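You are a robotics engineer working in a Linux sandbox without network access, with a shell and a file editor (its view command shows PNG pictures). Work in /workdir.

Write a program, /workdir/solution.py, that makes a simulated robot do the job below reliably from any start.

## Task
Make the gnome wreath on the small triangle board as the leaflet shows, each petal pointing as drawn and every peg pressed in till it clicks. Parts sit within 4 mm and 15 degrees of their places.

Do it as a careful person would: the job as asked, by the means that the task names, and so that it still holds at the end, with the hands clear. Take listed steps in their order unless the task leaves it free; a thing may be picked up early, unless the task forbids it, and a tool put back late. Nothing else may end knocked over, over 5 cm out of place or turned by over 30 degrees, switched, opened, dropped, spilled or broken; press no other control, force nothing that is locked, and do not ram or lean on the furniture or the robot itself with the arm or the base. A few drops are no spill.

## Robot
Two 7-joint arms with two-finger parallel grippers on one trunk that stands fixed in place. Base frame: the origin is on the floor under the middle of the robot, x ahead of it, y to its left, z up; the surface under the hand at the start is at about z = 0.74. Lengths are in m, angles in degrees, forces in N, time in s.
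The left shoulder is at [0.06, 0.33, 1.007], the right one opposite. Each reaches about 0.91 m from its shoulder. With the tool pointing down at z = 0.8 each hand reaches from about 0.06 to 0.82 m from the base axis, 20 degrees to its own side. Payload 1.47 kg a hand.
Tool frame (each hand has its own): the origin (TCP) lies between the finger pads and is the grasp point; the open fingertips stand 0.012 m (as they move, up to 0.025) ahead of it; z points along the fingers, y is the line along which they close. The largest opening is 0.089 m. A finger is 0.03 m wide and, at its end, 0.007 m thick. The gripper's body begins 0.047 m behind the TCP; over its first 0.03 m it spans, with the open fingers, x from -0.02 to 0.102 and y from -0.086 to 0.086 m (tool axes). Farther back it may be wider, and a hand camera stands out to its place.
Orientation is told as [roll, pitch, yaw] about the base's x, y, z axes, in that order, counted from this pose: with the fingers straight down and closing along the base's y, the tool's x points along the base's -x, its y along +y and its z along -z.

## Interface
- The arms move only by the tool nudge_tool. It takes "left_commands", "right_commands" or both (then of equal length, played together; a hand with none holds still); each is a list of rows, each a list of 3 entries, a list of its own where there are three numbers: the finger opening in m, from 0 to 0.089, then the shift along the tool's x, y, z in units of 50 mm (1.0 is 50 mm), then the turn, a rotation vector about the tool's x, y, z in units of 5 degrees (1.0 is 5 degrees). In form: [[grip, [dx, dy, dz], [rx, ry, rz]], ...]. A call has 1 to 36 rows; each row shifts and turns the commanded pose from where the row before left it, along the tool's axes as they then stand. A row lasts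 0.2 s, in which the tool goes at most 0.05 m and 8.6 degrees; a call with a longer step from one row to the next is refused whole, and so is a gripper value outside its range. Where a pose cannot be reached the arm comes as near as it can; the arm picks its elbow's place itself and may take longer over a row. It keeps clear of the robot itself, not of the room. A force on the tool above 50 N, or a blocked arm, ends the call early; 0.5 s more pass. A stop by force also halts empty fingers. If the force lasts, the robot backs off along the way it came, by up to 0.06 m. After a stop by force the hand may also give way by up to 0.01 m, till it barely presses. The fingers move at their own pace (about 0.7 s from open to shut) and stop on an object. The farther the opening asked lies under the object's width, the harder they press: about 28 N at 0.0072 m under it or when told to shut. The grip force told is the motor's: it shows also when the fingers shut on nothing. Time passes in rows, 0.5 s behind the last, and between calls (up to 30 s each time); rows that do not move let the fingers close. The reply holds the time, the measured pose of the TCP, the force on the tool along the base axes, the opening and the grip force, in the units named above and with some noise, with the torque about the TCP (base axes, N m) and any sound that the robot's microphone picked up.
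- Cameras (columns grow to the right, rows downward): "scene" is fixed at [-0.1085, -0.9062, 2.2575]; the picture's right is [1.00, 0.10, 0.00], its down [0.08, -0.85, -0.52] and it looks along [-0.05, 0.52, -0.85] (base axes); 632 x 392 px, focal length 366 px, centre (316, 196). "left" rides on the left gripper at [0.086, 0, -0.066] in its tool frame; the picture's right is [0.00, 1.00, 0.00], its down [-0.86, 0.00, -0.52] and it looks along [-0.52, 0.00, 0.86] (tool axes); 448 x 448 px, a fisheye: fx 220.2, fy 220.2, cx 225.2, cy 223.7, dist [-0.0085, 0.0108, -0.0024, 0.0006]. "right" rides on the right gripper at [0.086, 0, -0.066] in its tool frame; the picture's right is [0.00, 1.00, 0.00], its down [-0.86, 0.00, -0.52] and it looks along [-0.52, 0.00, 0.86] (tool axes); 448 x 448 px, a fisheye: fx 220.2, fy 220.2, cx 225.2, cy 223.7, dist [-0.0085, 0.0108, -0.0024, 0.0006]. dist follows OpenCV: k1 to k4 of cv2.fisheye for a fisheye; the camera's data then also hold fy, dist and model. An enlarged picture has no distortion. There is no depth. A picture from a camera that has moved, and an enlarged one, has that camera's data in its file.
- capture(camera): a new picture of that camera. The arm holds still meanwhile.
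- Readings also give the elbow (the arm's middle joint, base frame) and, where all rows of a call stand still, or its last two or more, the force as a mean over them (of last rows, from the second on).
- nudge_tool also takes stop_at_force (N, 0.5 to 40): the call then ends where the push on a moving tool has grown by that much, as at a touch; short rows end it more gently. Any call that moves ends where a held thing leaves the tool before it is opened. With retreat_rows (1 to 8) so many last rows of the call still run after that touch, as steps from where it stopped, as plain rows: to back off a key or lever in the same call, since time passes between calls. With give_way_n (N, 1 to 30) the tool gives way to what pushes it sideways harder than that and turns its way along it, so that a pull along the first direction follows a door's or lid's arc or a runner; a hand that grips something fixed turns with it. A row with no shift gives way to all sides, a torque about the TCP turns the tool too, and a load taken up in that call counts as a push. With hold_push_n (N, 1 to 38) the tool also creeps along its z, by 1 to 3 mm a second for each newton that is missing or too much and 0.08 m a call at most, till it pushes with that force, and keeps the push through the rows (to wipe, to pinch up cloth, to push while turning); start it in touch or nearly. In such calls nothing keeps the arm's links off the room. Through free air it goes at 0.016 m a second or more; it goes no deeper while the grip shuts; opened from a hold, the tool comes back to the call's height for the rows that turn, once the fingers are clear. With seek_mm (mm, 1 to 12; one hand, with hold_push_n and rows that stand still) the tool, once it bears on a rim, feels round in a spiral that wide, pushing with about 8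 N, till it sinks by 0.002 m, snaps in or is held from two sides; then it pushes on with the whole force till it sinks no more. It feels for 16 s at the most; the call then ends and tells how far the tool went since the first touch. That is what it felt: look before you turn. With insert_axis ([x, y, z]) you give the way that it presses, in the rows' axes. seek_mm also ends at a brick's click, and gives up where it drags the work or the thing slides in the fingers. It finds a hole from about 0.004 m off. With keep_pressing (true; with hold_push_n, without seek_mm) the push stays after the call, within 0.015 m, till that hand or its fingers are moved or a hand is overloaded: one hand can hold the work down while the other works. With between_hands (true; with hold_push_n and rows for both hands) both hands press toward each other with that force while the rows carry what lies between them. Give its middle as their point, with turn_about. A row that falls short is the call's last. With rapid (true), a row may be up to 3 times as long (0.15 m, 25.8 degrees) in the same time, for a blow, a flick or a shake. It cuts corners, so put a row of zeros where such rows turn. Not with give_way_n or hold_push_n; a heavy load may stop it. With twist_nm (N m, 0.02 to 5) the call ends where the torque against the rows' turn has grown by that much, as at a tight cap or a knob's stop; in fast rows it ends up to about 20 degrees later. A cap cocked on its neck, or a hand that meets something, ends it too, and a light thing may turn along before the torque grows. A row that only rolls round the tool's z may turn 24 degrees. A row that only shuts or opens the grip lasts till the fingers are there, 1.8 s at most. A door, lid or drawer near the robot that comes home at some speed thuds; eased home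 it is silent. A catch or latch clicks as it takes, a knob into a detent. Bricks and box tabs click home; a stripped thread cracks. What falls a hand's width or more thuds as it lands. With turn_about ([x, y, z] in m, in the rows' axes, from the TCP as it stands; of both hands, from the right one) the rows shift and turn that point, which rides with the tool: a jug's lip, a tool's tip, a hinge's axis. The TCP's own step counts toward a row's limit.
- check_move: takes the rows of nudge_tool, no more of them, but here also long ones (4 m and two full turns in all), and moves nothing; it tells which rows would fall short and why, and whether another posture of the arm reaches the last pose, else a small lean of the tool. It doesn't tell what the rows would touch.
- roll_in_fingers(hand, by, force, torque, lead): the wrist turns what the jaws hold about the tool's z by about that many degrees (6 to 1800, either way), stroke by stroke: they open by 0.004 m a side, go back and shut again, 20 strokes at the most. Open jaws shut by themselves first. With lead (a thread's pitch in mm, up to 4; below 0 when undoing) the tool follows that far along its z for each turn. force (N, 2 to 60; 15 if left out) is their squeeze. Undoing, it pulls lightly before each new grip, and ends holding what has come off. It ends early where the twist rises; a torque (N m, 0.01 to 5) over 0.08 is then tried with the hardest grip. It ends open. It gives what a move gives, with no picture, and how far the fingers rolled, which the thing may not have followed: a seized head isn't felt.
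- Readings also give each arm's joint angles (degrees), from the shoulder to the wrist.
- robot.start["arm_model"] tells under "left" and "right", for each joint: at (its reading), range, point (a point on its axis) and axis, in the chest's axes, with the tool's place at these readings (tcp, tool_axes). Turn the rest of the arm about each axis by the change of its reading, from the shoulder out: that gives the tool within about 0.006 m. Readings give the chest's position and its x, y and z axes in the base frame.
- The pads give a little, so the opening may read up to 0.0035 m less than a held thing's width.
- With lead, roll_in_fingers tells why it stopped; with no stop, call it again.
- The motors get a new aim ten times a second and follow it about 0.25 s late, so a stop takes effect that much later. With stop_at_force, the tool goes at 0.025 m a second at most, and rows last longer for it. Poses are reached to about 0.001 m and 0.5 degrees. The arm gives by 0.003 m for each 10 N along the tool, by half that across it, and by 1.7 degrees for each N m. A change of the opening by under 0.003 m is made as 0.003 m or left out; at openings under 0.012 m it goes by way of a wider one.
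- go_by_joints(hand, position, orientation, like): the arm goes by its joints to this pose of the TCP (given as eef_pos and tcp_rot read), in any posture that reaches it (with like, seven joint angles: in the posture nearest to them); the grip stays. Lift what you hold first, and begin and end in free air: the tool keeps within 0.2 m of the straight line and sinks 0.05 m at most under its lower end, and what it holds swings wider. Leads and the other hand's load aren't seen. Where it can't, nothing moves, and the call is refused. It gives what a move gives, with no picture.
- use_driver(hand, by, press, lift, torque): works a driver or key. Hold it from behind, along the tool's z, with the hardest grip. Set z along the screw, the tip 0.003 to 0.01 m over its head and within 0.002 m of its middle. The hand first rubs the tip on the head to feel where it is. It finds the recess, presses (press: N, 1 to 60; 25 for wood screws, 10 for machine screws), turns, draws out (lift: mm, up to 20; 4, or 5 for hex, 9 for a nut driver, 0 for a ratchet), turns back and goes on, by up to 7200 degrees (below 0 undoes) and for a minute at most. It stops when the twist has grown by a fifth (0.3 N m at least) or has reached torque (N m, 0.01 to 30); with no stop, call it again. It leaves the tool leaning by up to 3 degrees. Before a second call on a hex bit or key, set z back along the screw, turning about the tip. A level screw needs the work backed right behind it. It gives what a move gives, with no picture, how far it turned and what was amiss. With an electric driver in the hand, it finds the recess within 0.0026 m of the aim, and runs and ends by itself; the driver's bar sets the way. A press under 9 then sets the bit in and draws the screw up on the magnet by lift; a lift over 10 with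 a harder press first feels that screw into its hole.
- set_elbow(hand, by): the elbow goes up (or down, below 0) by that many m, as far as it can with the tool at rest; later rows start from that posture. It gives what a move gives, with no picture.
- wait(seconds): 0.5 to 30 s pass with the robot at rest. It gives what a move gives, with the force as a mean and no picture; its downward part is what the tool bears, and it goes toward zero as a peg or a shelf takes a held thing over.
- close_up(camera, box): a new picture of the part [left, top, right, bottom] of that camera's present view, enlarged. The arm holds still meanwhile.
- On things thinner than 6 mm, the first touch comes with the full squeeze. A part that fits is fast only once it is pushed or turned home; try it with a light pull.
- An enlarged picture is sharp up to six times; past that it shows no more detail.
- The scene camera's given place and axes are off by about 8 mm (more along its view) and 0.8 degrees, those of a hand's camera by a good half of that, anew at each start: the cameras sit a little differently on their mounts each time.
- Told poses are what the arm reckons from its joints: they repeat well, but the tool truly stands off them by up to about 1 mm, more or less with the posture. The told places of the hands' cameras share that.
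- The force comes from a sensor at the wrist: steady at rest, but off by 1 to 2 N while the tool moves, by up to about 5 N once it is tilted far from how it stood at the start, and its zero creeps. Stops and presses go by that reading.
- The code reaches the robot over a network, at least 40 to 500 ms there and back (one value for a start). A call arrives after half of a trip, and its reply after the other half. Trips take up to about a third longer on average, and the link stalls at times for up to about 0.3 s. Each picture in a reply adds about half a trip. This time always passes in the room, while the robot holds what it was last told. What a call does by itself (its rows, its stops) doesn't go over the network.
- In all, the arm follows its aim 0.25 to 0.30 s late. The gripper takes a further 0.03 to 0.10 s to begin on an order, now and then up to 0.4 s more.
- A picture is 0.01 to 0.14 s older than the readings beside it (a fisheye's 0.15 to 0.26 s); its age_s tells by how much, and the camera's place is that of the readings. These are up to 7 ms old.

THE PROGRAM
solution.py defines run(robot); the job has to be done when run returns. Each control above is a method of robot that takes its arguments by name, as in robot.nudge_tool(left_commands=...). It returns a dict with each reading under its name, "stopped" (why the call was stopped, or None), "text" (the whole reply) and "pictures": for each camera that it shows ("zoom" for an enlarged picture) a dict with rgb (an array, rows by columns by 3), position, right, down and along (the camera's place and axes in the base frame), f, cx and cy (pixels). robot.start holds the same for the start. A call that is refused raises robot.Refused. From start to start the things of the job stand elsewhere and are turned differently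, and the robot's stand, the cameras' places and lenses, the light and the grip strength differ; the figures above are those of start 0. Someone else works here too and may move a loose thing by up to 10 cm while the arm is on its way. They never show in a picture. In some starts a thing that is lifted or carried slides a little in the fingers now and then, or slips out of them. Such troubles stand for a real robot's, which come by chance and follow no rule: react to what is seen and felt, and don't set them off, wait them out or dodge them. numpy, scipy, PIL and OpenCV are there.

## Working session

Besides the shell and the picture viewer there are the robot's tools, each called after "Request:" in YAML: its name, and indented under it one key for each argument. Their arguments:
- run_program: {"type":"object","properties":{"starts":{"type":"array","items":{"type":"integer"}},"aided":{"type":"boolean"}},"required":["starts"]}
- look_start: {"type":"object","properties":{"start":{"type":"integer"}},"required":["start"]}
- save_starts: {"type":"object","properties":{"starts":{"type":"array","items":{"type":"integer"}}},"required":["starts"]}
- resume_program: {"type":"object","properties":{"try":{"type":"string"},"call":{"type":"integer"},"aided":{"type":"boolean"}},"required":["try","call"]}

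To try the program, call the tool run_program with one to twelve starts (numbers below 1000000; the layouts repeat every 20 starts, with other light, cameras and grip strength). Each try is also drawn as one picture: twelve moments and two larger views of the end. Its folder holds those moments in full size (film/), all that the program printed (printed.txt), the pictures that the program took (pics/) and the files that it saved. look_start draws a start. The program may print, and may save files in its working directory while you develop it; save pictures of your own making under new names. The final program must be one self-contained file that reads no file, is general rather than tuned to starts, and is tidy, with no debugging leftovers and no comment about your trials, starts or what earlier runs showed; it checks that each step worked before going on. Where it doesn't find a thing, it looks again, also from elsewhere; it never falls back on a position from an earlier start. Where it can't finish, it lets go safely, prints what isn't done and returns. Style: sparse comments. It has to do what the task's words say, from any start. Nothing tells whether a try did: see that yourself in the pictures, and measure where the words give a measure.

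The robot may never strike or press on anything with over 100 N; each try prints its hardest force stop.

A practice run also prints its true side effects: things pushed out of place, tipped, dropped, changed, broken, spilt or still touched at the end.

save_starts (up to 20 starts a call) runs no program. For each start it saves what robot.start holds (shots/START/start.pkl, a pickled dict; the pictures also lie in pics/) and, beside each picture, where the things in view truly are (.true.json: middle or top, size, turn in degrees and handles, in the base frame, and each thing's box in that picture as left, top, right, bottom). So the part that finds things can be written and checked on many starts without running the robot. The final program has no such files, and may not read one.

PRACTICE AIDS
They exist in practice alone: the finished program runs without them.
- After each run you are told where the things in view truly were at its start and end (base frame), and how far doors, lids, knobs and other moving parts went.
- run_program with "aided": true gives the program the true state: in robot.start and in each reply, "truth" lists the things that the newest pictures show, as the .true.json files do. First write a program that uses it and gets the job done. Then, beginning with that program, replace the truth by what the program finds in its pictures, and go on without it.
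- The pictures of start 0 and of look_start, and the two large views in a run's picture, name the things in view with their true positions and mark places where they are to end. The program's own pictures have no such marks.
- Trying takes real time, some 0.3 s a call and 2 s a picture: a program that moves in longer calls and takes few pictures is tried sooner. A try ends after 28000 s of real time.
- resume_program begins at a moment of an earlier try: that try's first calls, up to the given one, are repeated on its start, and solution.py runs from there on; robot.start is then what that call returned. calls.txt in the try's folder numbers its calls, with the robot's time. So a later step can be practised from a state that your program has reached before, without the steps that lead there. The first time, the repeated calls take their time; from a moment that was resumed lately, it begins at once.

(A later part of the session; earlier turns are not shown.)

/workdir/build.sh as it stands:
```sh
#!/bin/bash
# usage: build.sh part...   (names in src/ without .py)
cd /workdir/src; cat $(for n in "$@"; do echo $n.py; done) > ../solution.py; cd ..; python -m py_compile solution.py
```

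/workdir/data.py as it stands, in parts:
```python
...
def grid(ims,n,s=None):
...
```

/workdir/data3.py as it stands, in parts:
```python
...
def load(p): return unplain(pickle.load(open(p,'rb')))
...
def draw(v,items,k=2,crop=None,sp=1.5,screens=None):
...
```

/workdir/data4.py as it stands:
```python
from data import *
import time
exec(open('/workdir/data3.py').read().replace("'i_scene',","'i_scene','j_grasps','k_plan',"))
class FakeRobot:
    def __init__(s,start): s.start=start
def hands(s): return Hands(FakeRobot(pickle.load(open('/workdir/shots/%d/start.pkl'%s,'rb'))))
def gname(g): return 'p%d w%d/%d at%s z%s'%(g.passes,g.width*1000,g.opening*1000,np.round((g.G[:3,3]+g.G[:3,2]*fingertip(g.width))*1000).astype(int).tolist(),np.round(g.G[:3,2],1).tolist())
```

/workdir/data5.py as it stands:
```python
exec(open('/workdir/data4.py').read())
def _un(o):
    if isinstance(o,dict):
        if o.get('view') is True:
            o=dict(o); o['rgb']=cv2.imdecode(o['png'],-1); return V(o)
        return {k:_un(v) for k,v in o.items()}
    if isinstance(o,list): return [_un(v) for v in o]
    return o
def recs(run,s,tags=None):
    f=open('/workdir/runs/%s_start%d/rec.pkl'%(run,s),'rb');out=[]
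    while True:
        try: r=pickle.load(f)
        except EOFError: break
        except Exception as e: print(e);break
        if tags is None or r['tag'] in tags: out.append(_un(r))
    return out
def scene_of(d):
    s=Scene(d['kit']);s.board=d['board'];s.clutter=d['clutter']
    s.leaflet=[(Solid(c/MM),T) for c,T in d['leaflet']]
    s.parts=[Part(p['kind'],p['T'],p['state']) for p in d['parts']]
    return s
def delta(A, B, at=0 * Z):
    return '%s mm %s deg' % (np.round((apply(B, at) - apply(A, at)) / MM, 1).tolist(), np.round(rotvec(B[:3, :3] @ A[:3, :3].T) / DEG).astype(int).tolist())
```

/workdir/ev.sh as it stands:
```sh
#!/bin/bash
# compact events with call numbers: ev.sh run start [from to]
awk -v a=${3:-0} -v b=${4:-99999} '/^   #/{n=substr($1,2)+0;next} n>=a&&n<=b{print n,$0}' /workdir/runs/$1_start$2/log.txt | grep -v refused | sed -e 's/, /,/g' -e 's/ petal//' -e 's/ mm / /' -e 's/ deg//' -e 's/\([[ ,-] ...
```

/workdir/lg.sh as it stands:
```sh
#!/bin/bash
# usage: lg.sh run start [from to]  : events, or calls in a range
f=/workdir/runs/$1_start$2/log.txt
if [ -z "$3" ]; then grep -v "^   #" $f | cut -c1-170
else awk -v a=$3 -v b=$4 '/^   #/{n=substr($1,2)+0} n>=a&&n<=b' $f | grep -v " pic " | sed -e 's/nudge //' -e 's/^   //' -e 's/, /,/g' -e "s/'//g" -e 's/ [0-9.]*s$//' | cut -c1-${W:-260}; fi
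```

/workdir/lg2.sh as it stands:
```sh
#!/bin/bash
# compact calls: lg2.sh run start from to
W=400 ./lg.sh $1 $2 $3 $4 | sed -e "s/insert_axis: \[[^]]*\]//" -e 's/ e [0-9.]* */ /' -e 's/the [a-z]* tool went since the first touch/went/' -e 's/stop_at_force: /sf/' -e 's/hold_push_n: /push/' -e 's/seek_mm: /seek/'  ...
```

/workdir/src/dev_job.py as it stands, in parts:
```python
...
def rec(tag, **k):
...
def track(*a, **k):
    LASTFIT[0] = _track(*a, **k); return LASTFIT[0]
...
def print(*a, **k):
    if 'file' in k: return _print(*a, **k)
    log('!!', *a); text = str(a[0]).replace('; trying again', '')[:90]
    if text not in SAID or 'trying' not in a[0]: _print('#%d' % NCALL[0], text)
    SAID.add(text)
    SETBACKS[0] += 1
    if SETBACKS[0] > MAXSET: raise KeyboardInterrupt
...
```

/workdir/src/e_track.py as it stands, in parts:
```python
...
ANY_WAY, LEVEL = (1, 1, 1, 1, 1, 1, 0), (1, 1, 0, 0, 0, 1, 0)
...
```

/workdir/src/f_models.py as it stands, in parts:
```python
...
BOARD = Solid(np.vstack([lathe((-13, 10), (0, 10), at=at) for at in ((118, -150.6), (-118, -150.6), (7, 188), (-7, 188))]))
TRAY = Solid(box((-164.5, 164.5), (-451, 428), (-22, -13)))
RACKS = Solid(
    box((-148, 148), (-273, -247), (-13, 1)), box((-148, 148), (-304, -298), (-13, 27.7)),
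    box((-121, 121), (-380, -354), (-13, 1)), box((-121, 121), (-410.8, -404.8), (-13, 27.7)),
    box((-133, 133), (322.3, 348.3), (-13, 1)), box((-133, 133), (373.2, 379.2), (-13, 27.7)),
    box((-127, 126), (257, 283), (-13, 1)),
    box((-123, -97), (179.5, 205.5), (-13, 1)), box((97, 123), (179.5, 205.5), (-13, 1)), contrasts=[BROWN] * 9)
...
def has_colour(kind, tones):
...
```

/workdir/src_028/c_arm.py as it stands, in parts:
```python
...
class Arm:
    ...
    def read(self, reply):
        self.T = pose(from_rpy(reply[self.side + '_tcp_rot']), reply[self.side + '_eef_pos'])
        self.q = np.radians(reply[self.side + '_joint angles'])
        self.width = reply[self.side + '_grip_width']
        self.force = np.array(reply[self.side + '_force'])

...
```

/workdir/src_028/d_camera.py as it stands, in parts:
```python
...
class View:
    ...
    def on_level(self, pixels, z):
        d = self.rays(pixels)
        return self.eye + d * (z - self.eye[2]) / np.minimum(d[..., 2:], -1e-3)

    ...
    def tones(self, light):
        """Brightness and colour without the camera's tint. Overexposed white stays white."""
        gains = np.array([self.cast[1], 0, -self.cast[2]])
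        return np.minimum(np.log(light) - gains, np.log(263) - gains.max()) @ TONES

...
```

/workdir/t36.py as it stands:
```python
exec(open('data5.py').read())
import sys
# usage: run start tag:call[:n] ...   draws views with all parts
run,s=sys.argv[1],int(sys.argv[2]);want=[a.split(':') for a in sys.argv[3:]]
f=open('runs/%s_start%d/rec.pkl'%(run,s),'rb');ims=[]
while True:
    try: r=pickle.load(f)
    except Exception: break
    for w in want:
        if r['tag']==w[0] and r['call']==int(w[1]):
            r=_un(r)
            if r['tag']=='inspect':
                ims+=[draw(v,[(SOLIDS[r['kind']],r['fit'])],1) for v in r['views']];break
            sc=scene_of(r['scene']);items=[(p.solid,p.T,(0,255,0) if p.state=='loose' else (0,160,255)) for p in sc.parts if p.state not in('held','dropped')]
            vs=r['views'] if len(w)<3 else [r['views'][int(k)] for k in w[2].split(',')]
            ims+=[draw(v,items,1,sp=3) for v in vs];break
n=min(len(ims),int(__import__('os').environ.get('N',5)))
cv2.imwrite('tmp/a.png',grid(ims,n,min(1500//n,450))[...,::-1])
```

View /workdir/runs/031_start68/film.png

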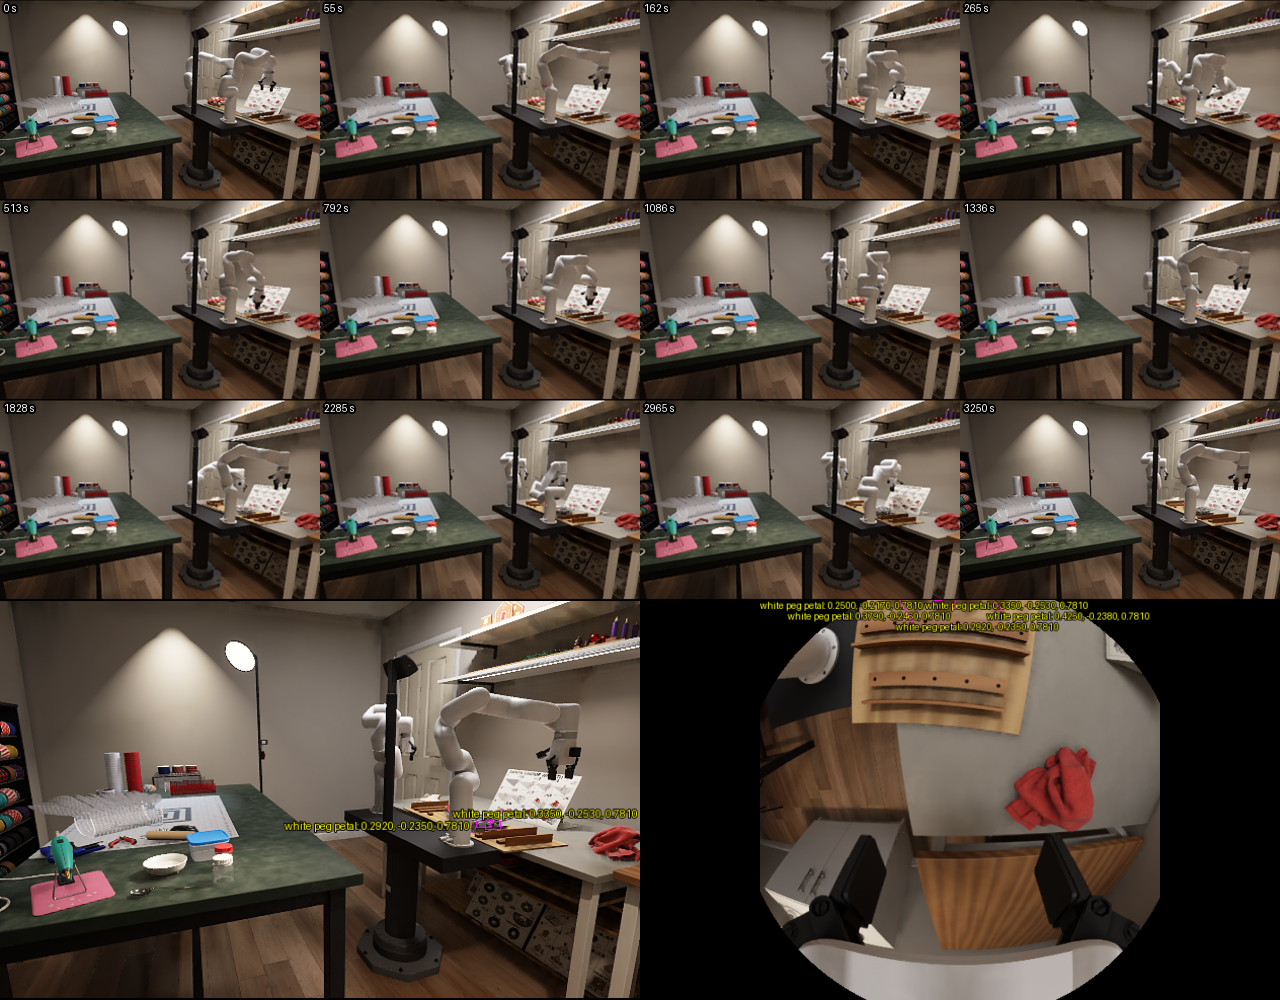

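```bash
cd /workdir && ./ev.sh 031 68 1000 1700 | grep -v LOOKFOR | cut -c1-110; ./lg2.sh 031 68 749 772 | cut -c1-150; grep -n -E "heard|STOP" runs/031_start68/log.txt | awk -F'#' '$2+0>745' | sed -e 's/q \[[^]]*\]//' | cut -c1-200 | head; python3 t36.py 031 68 examine:748:0,2 inspect:764
```

```text
1174 STOCK 0 19 ['snowflake'] [ .4407 -.0545 .7623] []
1483 STOCK 0 19 ['snowflake'] [ .4407 -.0545 .7623] []
1658 !! Giving up: too many tries at a snowflake.
1670 !! Not pressed in: 1 x snowflake
#749 1511.0 l 29  [.528,.036,.8513] [-5.6,6.7,-156.5] F [.7,-1.0,1.1] w.0608  
LAST 0.85 [-.1,.4,.0] mm [0,0,0] deg
#751 1512.3 l 2  [.5312,.0418,.8121] [-5.5,6.7,-156.5] F [.5,-1.0,1.2] w.0608  
#752 1514.3 l 7 {sf8} [.5337,.0461,.7824] [-5.8,6.8,-156.2] F [.7,-1.0,1.1] w.0608  
#753 1516.0 l 3  [.5347,.0456,.7859] [-5.2,7.0,-156.1] F [1.1,-.3,6.9] w.0272  
#754 1517.8 l 6 {sf12} [.5333,.0454,.8074] [-5.6,6.9,-156.2] F [.6,-1.0,1.0] w.0272  
#755 1519.7 l 6 {sf12} [.5327,.0454,.8324] [-5.6,6.9,-156.2] F [.9,-.9,1.1] w.0272  
#756 1521.5 l 6  [.5331,.0454,.8818] [-5.6,6.9,-156.2] F [.6,-.7,1.0] w.0272  
#757 1524.8 l 13  [.4997,.0176,.8662] [54.6,4.2,177.3] F [1.0,-.7,1.1] w.0272  
#758 1528.4 r 15  [.5007,-.1265,.8824] [.3,59.9,-89.5] F [.1,.1,.7] w.0888  
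#760 1531.3 l 10  [.5,.017,.8664] [31.5,48.1,129.4] F [.8,-.8,1.1] w.0272  
#762 1534.1 l 10  [.5004,.0173,.8662] [-38.8,42.1,39.5] F [.8,-.9,1.1] w.0264  
#764 1538.3 r 13  [.3601,-.5394,1.0504] [-.2,-.1,-90.2] F [.1,-.5,.8] w.0888  
INSPECT 0.62 w27.2 [-2.4,-.4,-2.6] mm [-137,66,18] deg
SETDOWN left snowflake
#765 1549.5 l 14  [.6698,.277,.8131] [-.1,.1,89.9] F [.8,-1.1,1.4] w.0264  
#766 1552.1 l 10 {sf4} [.6702,.2772,.7749] [.0,.1,89.9] F [.9,-.9,.9] w.0264  {stopped in row 10 (left hand): "the force on the tool changed by as muc
#767 1553.8 l 3  [.6704,.277,.7749] [-.1,.1,89.9] F [.5,-.7,1.3] w.0547  
#768 1555.0 l 3  [.6694,.2776,.8349] [-.1,.1,89.9] F [.5,-.7,.8] w.0547  
#769 1556.6 l 5  [.6702,.2776,.8851] [-.1,.1,89.9] F [.7,-.7,1.3] w.0547  
#770 1559.9 l 11  [.6684,.2813,.9104] [-.2,-.1,10.2] F [.7,-1.3,1.3] w.0888  
#771 1561.1 l 3  [.6683,.2818,.91] [-.2,-.1,10.2] F [.5,-.9,1.3] w.0888  
908:   #766 1552.1 nudge l 10 {'stop_at_force': 4} [0.6702, 0.2772, 0.7749] [0.0, 0.1, 89.9] F [0.9, -0.9, 0.9] w 0.0264  e 1.1951 {'stopped in row 10 (left hand)': "the force on the tool changed by a
949:   #805 1611.7 nudge l 6  [0.4622, 0.3815, 0.986] [0.0, 0.0, 120.0] F [0.6, -0.8, 1.1] w 0.0888  e 1.3028 {'heard': 'thud, thud'}   8.4s
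```

View /workdir/tmp/a.png

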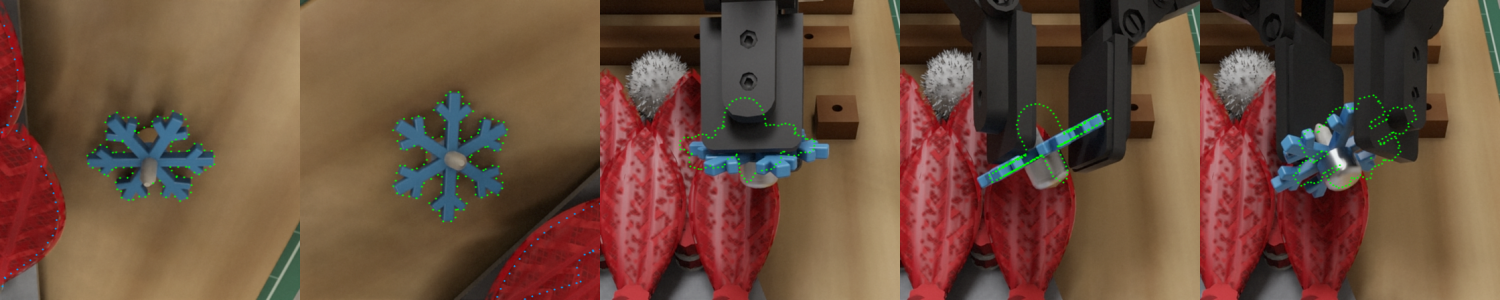

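```bash
cd /workdir && ./lg2.sh 031 68 792 808 | cut -c1-150; cat > t50.py <<'EOF'
exec(open('data5.py').read())
f=open('runs/031_start68/rec.pkl','rb');ims=[]
while True:
    try: r=pickle.load(f)
    except Exception: break
    if r['call']<780 or r['tag']=='examine': continue
    r=_un(r);sc=scene_of(r['scene']);vs=r['views']
    blue=[int(cv2.medianBlur(has_colour('snowflake',v.tones(v.light)).astype(np.uint8),5).sum()) for v in vs]
    fit=track(BOARD,sc.board,vs,sc.screens,(8,5,3,2),LEVEL)
    print(r['call'],r['tag'][0],max(blue),'%.2f'%fit.score,end=' | ')
    if r['call']==791: ims+=[v.rgb for v in vs]
    if r['tag']=='stock' and r['call']==873: ims+=[vs[k].rgb for k in np.argsort(blue)[::-1][:5]]
    if r['tag']=='final': ims+=[draw(v,[(RACKS,sc.kit),(BOARD,sc.board)],1,sp=5) for v in vs]
cv2.imwrite('tmp/a.png',grid(ims,5,300)[...,::-1])
EOF
export OMP_NUM_THREADS=1 OPENBLAS_NUM_THREADS=1; timeout 500 python3 t50.py
```

```text
#792 1594.9 l 12  [.3611,.5407,1.0497] [.0,.0,89.9] F [.9,-1.2,1.3] w.0888  
#793 1599.5 l 16  [.6319,.0825,.988] [.0,-.1,119.9] F [.8,-1.2,1.0] w.0888  
#795 1601.5 l 6  [.5818,.2028,.9866] [.1,-.1,120.0] F [.8,-.9,1.2] w.0888  
#797 1603.5 l 6  [.6317,.322,.9862] [.1,-.1,120.0] F [.7,-.9,1.2] w.0888  
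#799 1605.5 l 6  [.5812,.4418,.986] [.0,.0,120.0] F [.8,-1.0,1.3] w.0888  
#801 1607.6 l 6  [.6318,.5622,.9854] [.0,.0,120.0] F [.7,-1.0,1.1] w.0888  
#803 1609.6 l 6  [.5118,.5019,.9858] [.0,.0,120.0] F [.6,-1.1,1.3] w.0888  
#805 1611.7 l 6  [.4622,.3815,.986] [.0,.0,120.0] F [.6,-.8,1.1] w.0888  {heard: thud,thud}  
#807 1613.8 l 6  [.5122,.2612,.987] [.0,.0,119.9] F [.5,-1.0,1.1] w.0888  
791 l 0 0.00 | 873 s 2345 0.46 | 887 l 0 0.00 | 898 l 45 0.00 | 909 l 702 0.00 | 922 l 0 0.00 | 933 l 0 0.00 | 944 l 0 0.00 | 959 l 0 0.00 | 970 l 0 0.12 | 982 l 0 0.09 | 996 l 0 0.21 | 1007 l 0 0.05 | 1019 l 0 0.00 | 1034 l 0 0.00 | 1045 l 0 0.01 | 1056 l 0 0.03 | 1069 l 0 0.11 | 1080 l 0 0.03 | 1091 l 0 0.00 | 1174 s 760 0.05 | 1190 l 0 0.00 | 1201 l 46 0.00 | 1212 l 627 0.00 | 1223 l 406 0.00 | 1235 l 0 0.00 | 1246 l 0 0.00 | 1261 l 0 0.00 | 1273 l 0 0.10 | 1289 l 0 0.10 | 1303 l 0 0.19 | 1318 l 0 0.07 | 1329 l 0 0.00 | 1342 l 0 0.00 | 1353 l 0 0.00 | 1364 l 0 0.03 | 1377 l 0 0.10 | 1388 l 0 0.05 | 1399 l 0 0.00 | 1483 s 378 0.05 | 1498 l 0 0.00 | 1509 l 123 0.00 | 1522 l 878 0.02 | 1533 l 822 0.00 | 1546 l 0 0.00 | 1557 l 0 0.00 | 1572 l 0 0.00 | 1586 l 0 0.08 | 1600 l 0 0.09 | 1616 l 0 0.26 | 1631 l 0 0.05 | 1644 l 0 0.00 | 1658 l 0 0.00 | 1669 f 0 0.05 | 
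```

View /workdir/tmp/a.png

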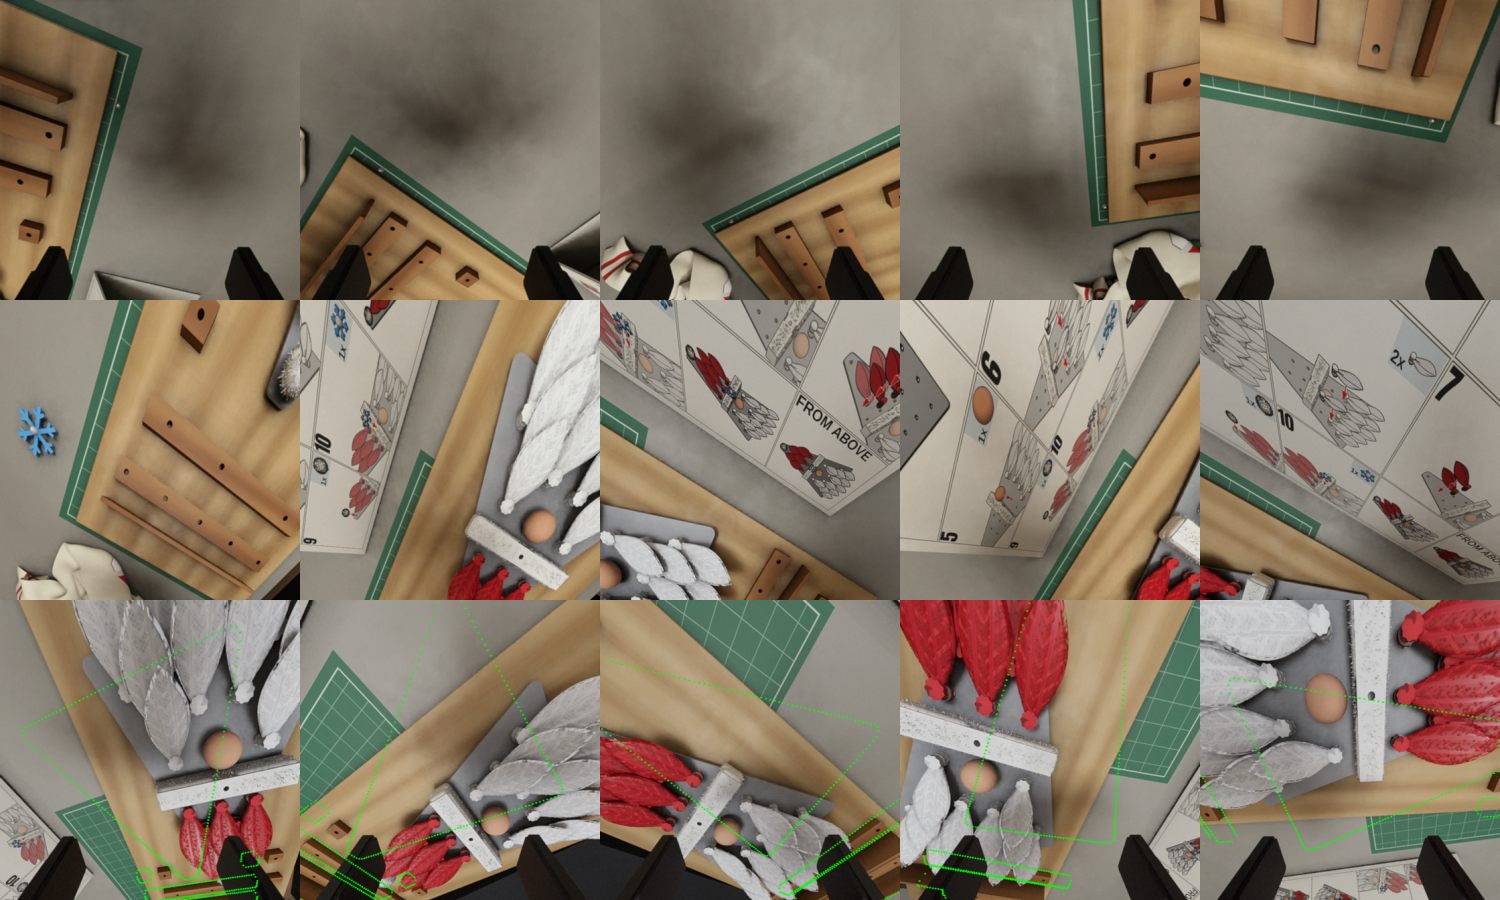

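```bash
cd /workdir && cat > t50.py <<'EOF'
exec(open('data5.py').read())
f=open('runs/031_start68/rec.pkl','rb');ims=[]
while True:
    r=pickle.load(f)
    if r['tag']=='stock' and r['call']==873: break
r=_un(r);sc=scene_of(r['scene']);vs=r['views']
for k,v in enumerate(vs[:20]):
    m=cv2.medianBlur(has_colour('snowflake',v.tones(v.light)).astype(np.uint8),5)
    if m.sum()>800: print(k,v.eye.round(3),v.on_level(np.array(ndimage.center_of_mass(m))[::-1],sc.table+.01).round(3))
ims=[draw(v,[(RACKS,sc.kit),(TRAY,sc.kit)],1,sp=4) for v in vs[:15]]
cv2.imwrite('tmp/a.png',grid(ims,5,300)[...,::-1])
EOF
export OMP_NUM_THREADS=1 OPENBLAS_NUM_THREADS=1; timeout 500 python3 t50.py; ls runs/031_start68 runs/031_start68/film; grep -c . runs/031_start68/printed.txt
```

```text
6 [0.509 0.303 1.057] [0.671 0.304 0.75 ]
runs/031_start68:
calls.txt
film
film.png
log.txt
pics
printed.txt
rec.pkl
solution.py

runs/031_start68/film:
00_0s.png
01_55s.png
02_162s.png
03_265s.png
04_513s.png
05_792s.png
06_1086s.png
07_1336s.png
08_1828s.png
09_2285s.png
10_2965s.png
11_3250s.png
3
```

View /workdir/tmp/a.png

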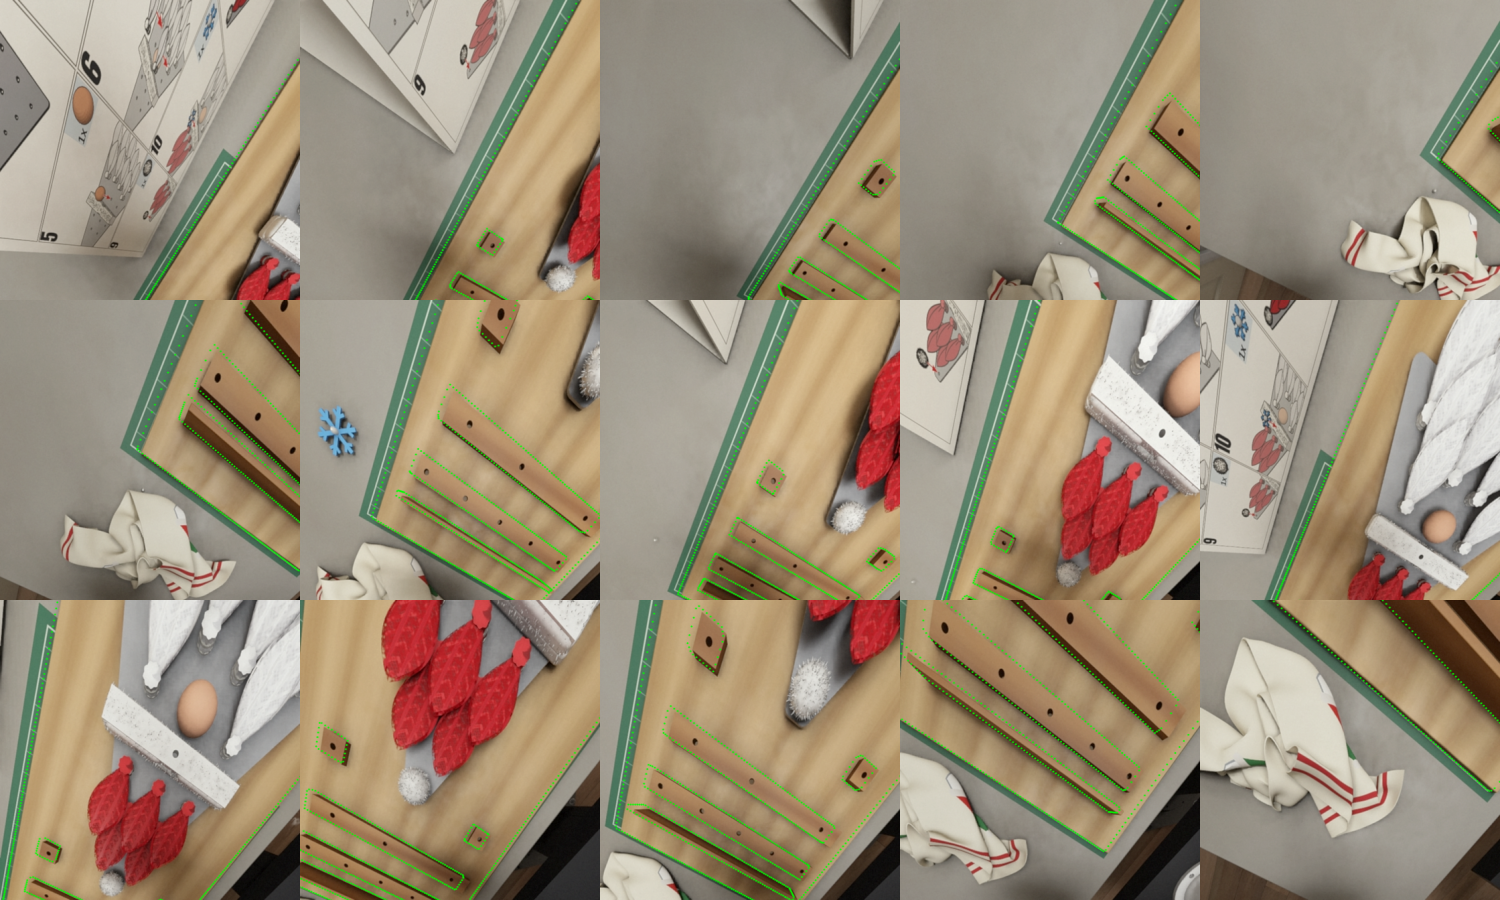

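```bash
cd /workdir; ls; wc -l src/*; cat ev.sh lg2.sh mk.sh
```

```text
__pycache__
ba0.py
ba1.py
ba2.py
base.py
build.sh
cal0.pkl
cal_all.py
cals.pkl
cals2.pkl
clouds.pkl
data.py
data2.py
data3.py
data4.py
data5.py
e1.py
ed.py
ev.sh
fit4.py
fitdims.py
fitkit.py
fitparts.py
gj.py
gj2.py
hold1.py
hold2.py
kit0.py
lg.sh
lg2.sh
mk.sh
mont.py
mos.py
p1.py
p2.py
p3.py
p30.py
p4.py
p5.py
pics
pl1.py
pl2.py
ps.py
rect.py
runs
se1.py
se2.py
se3.py
shots
show_kit.py
sl.py
sol_024.py
sol_028.py
sol_031.py
solution.py
src
src_019
src_024
src_028
st0.py
st1.py
st2.py
st3.py
start0
stitch.py
t1.py
t10.py
t11.py
t12.py
t13.py
t14.py
t15.py
t16.py
t17.py
t18.py
t19.py
t2.py
t20.py
t21.py
t22.py
t23.py
t24.py
t3.py
t30.py
t31.py
t32.py
t33.py
t34.py
t35.py
t36.py
t37.py
t38.py
t39.py
t4.py
t40.py
t41.py
t42.py
t43.py
t44.py
t45.py
t46.py
t47.py
t48.py
t49.py
t5.py
t50.py
t6.py
t7.py
t8.py
t9.py
tints.py
tmp
   107 src/a_core.py
   121 src/b_shapes.py
   281 src/c_arm.py
   110 src/d_camera.py
    31 src/dev_collect.py
    47 src/dev_collect2.py
    16 src/dev_collect3.py
    12 src/dev_drag.py
    41 src/dev_ho.py
    79 src/dev_job.py
    35 src/dev_log.py
     3 src/dev_special.py
     3 src/dev_tab.py
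    83 src/e_track.py
   120 src/f_models.py
   143 src/g_scan.py
    71 src/h_setup.py
   270 src/i_scene.py
    93 src/j_grasps.py
   232 src/k_plan.py
   467 src/l_job.py
  2365 total
#!/bin/bash
# compact events with call numbers: ev.sh run start [from to]
awk -v a=${3:-0} -v b=${4:-99999} '/^   #/{n=substr($1,2)+0;next} n>=a&&n<=b{print n,$0}' /workdir/runs/$1_start$2/log.txt | grep -v refused | sed -e 's/, /,/g' -e 's/ petal//' -e 's/ mm / /' -e 's/ deg//' -e 's/\([[ ,-]\)0\.\([0-9]\)/\1.\2/g' -e 's/\.0\([],]\)/\1/g' -e 's/; trying again//' -e 's/HANDOVER from/HO/' -e 's/INSPECT/INS/' -e 's/  */ /g' -e 's/ tilts* / t/' -e 's/ skew 0//' | cut -c1-120
#!/bin/bash
# compact calls: lg2.sh run start from to
W=400 ./lg.sh $1 $2 $3 $4 | sed -e "s/insert_axis: \[[^]]*\]//" -e 's/ e [0-9.]* */ /' -e 's/the [a-z]* tool went since the first touch/went/' -e 's/stop_at_force: /sf/' -e 's/hold_push_n: /push/' -e 's/seek_mm: /seek/' -e 's/hand out of reach,approached as far as the arm can/OOR/' -e 's/\[0\.\([0-9]\)/[.\1/g' -e 's/,0\.\([0-9]\)/,.\1/g' -e 's/-0\./-./g' -e 's/w 0\./w./' | { if [ -z "$Q" ]; then sed -e 's/q \[[^]]*\]//'; else cat; fi; } | cut -c1-${C:-190}
./build.sh a_core b_shapes c_arm d_camera e_track f_models g_scan h_setup i_scene j_grasps k_plan l_job "$@"
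```

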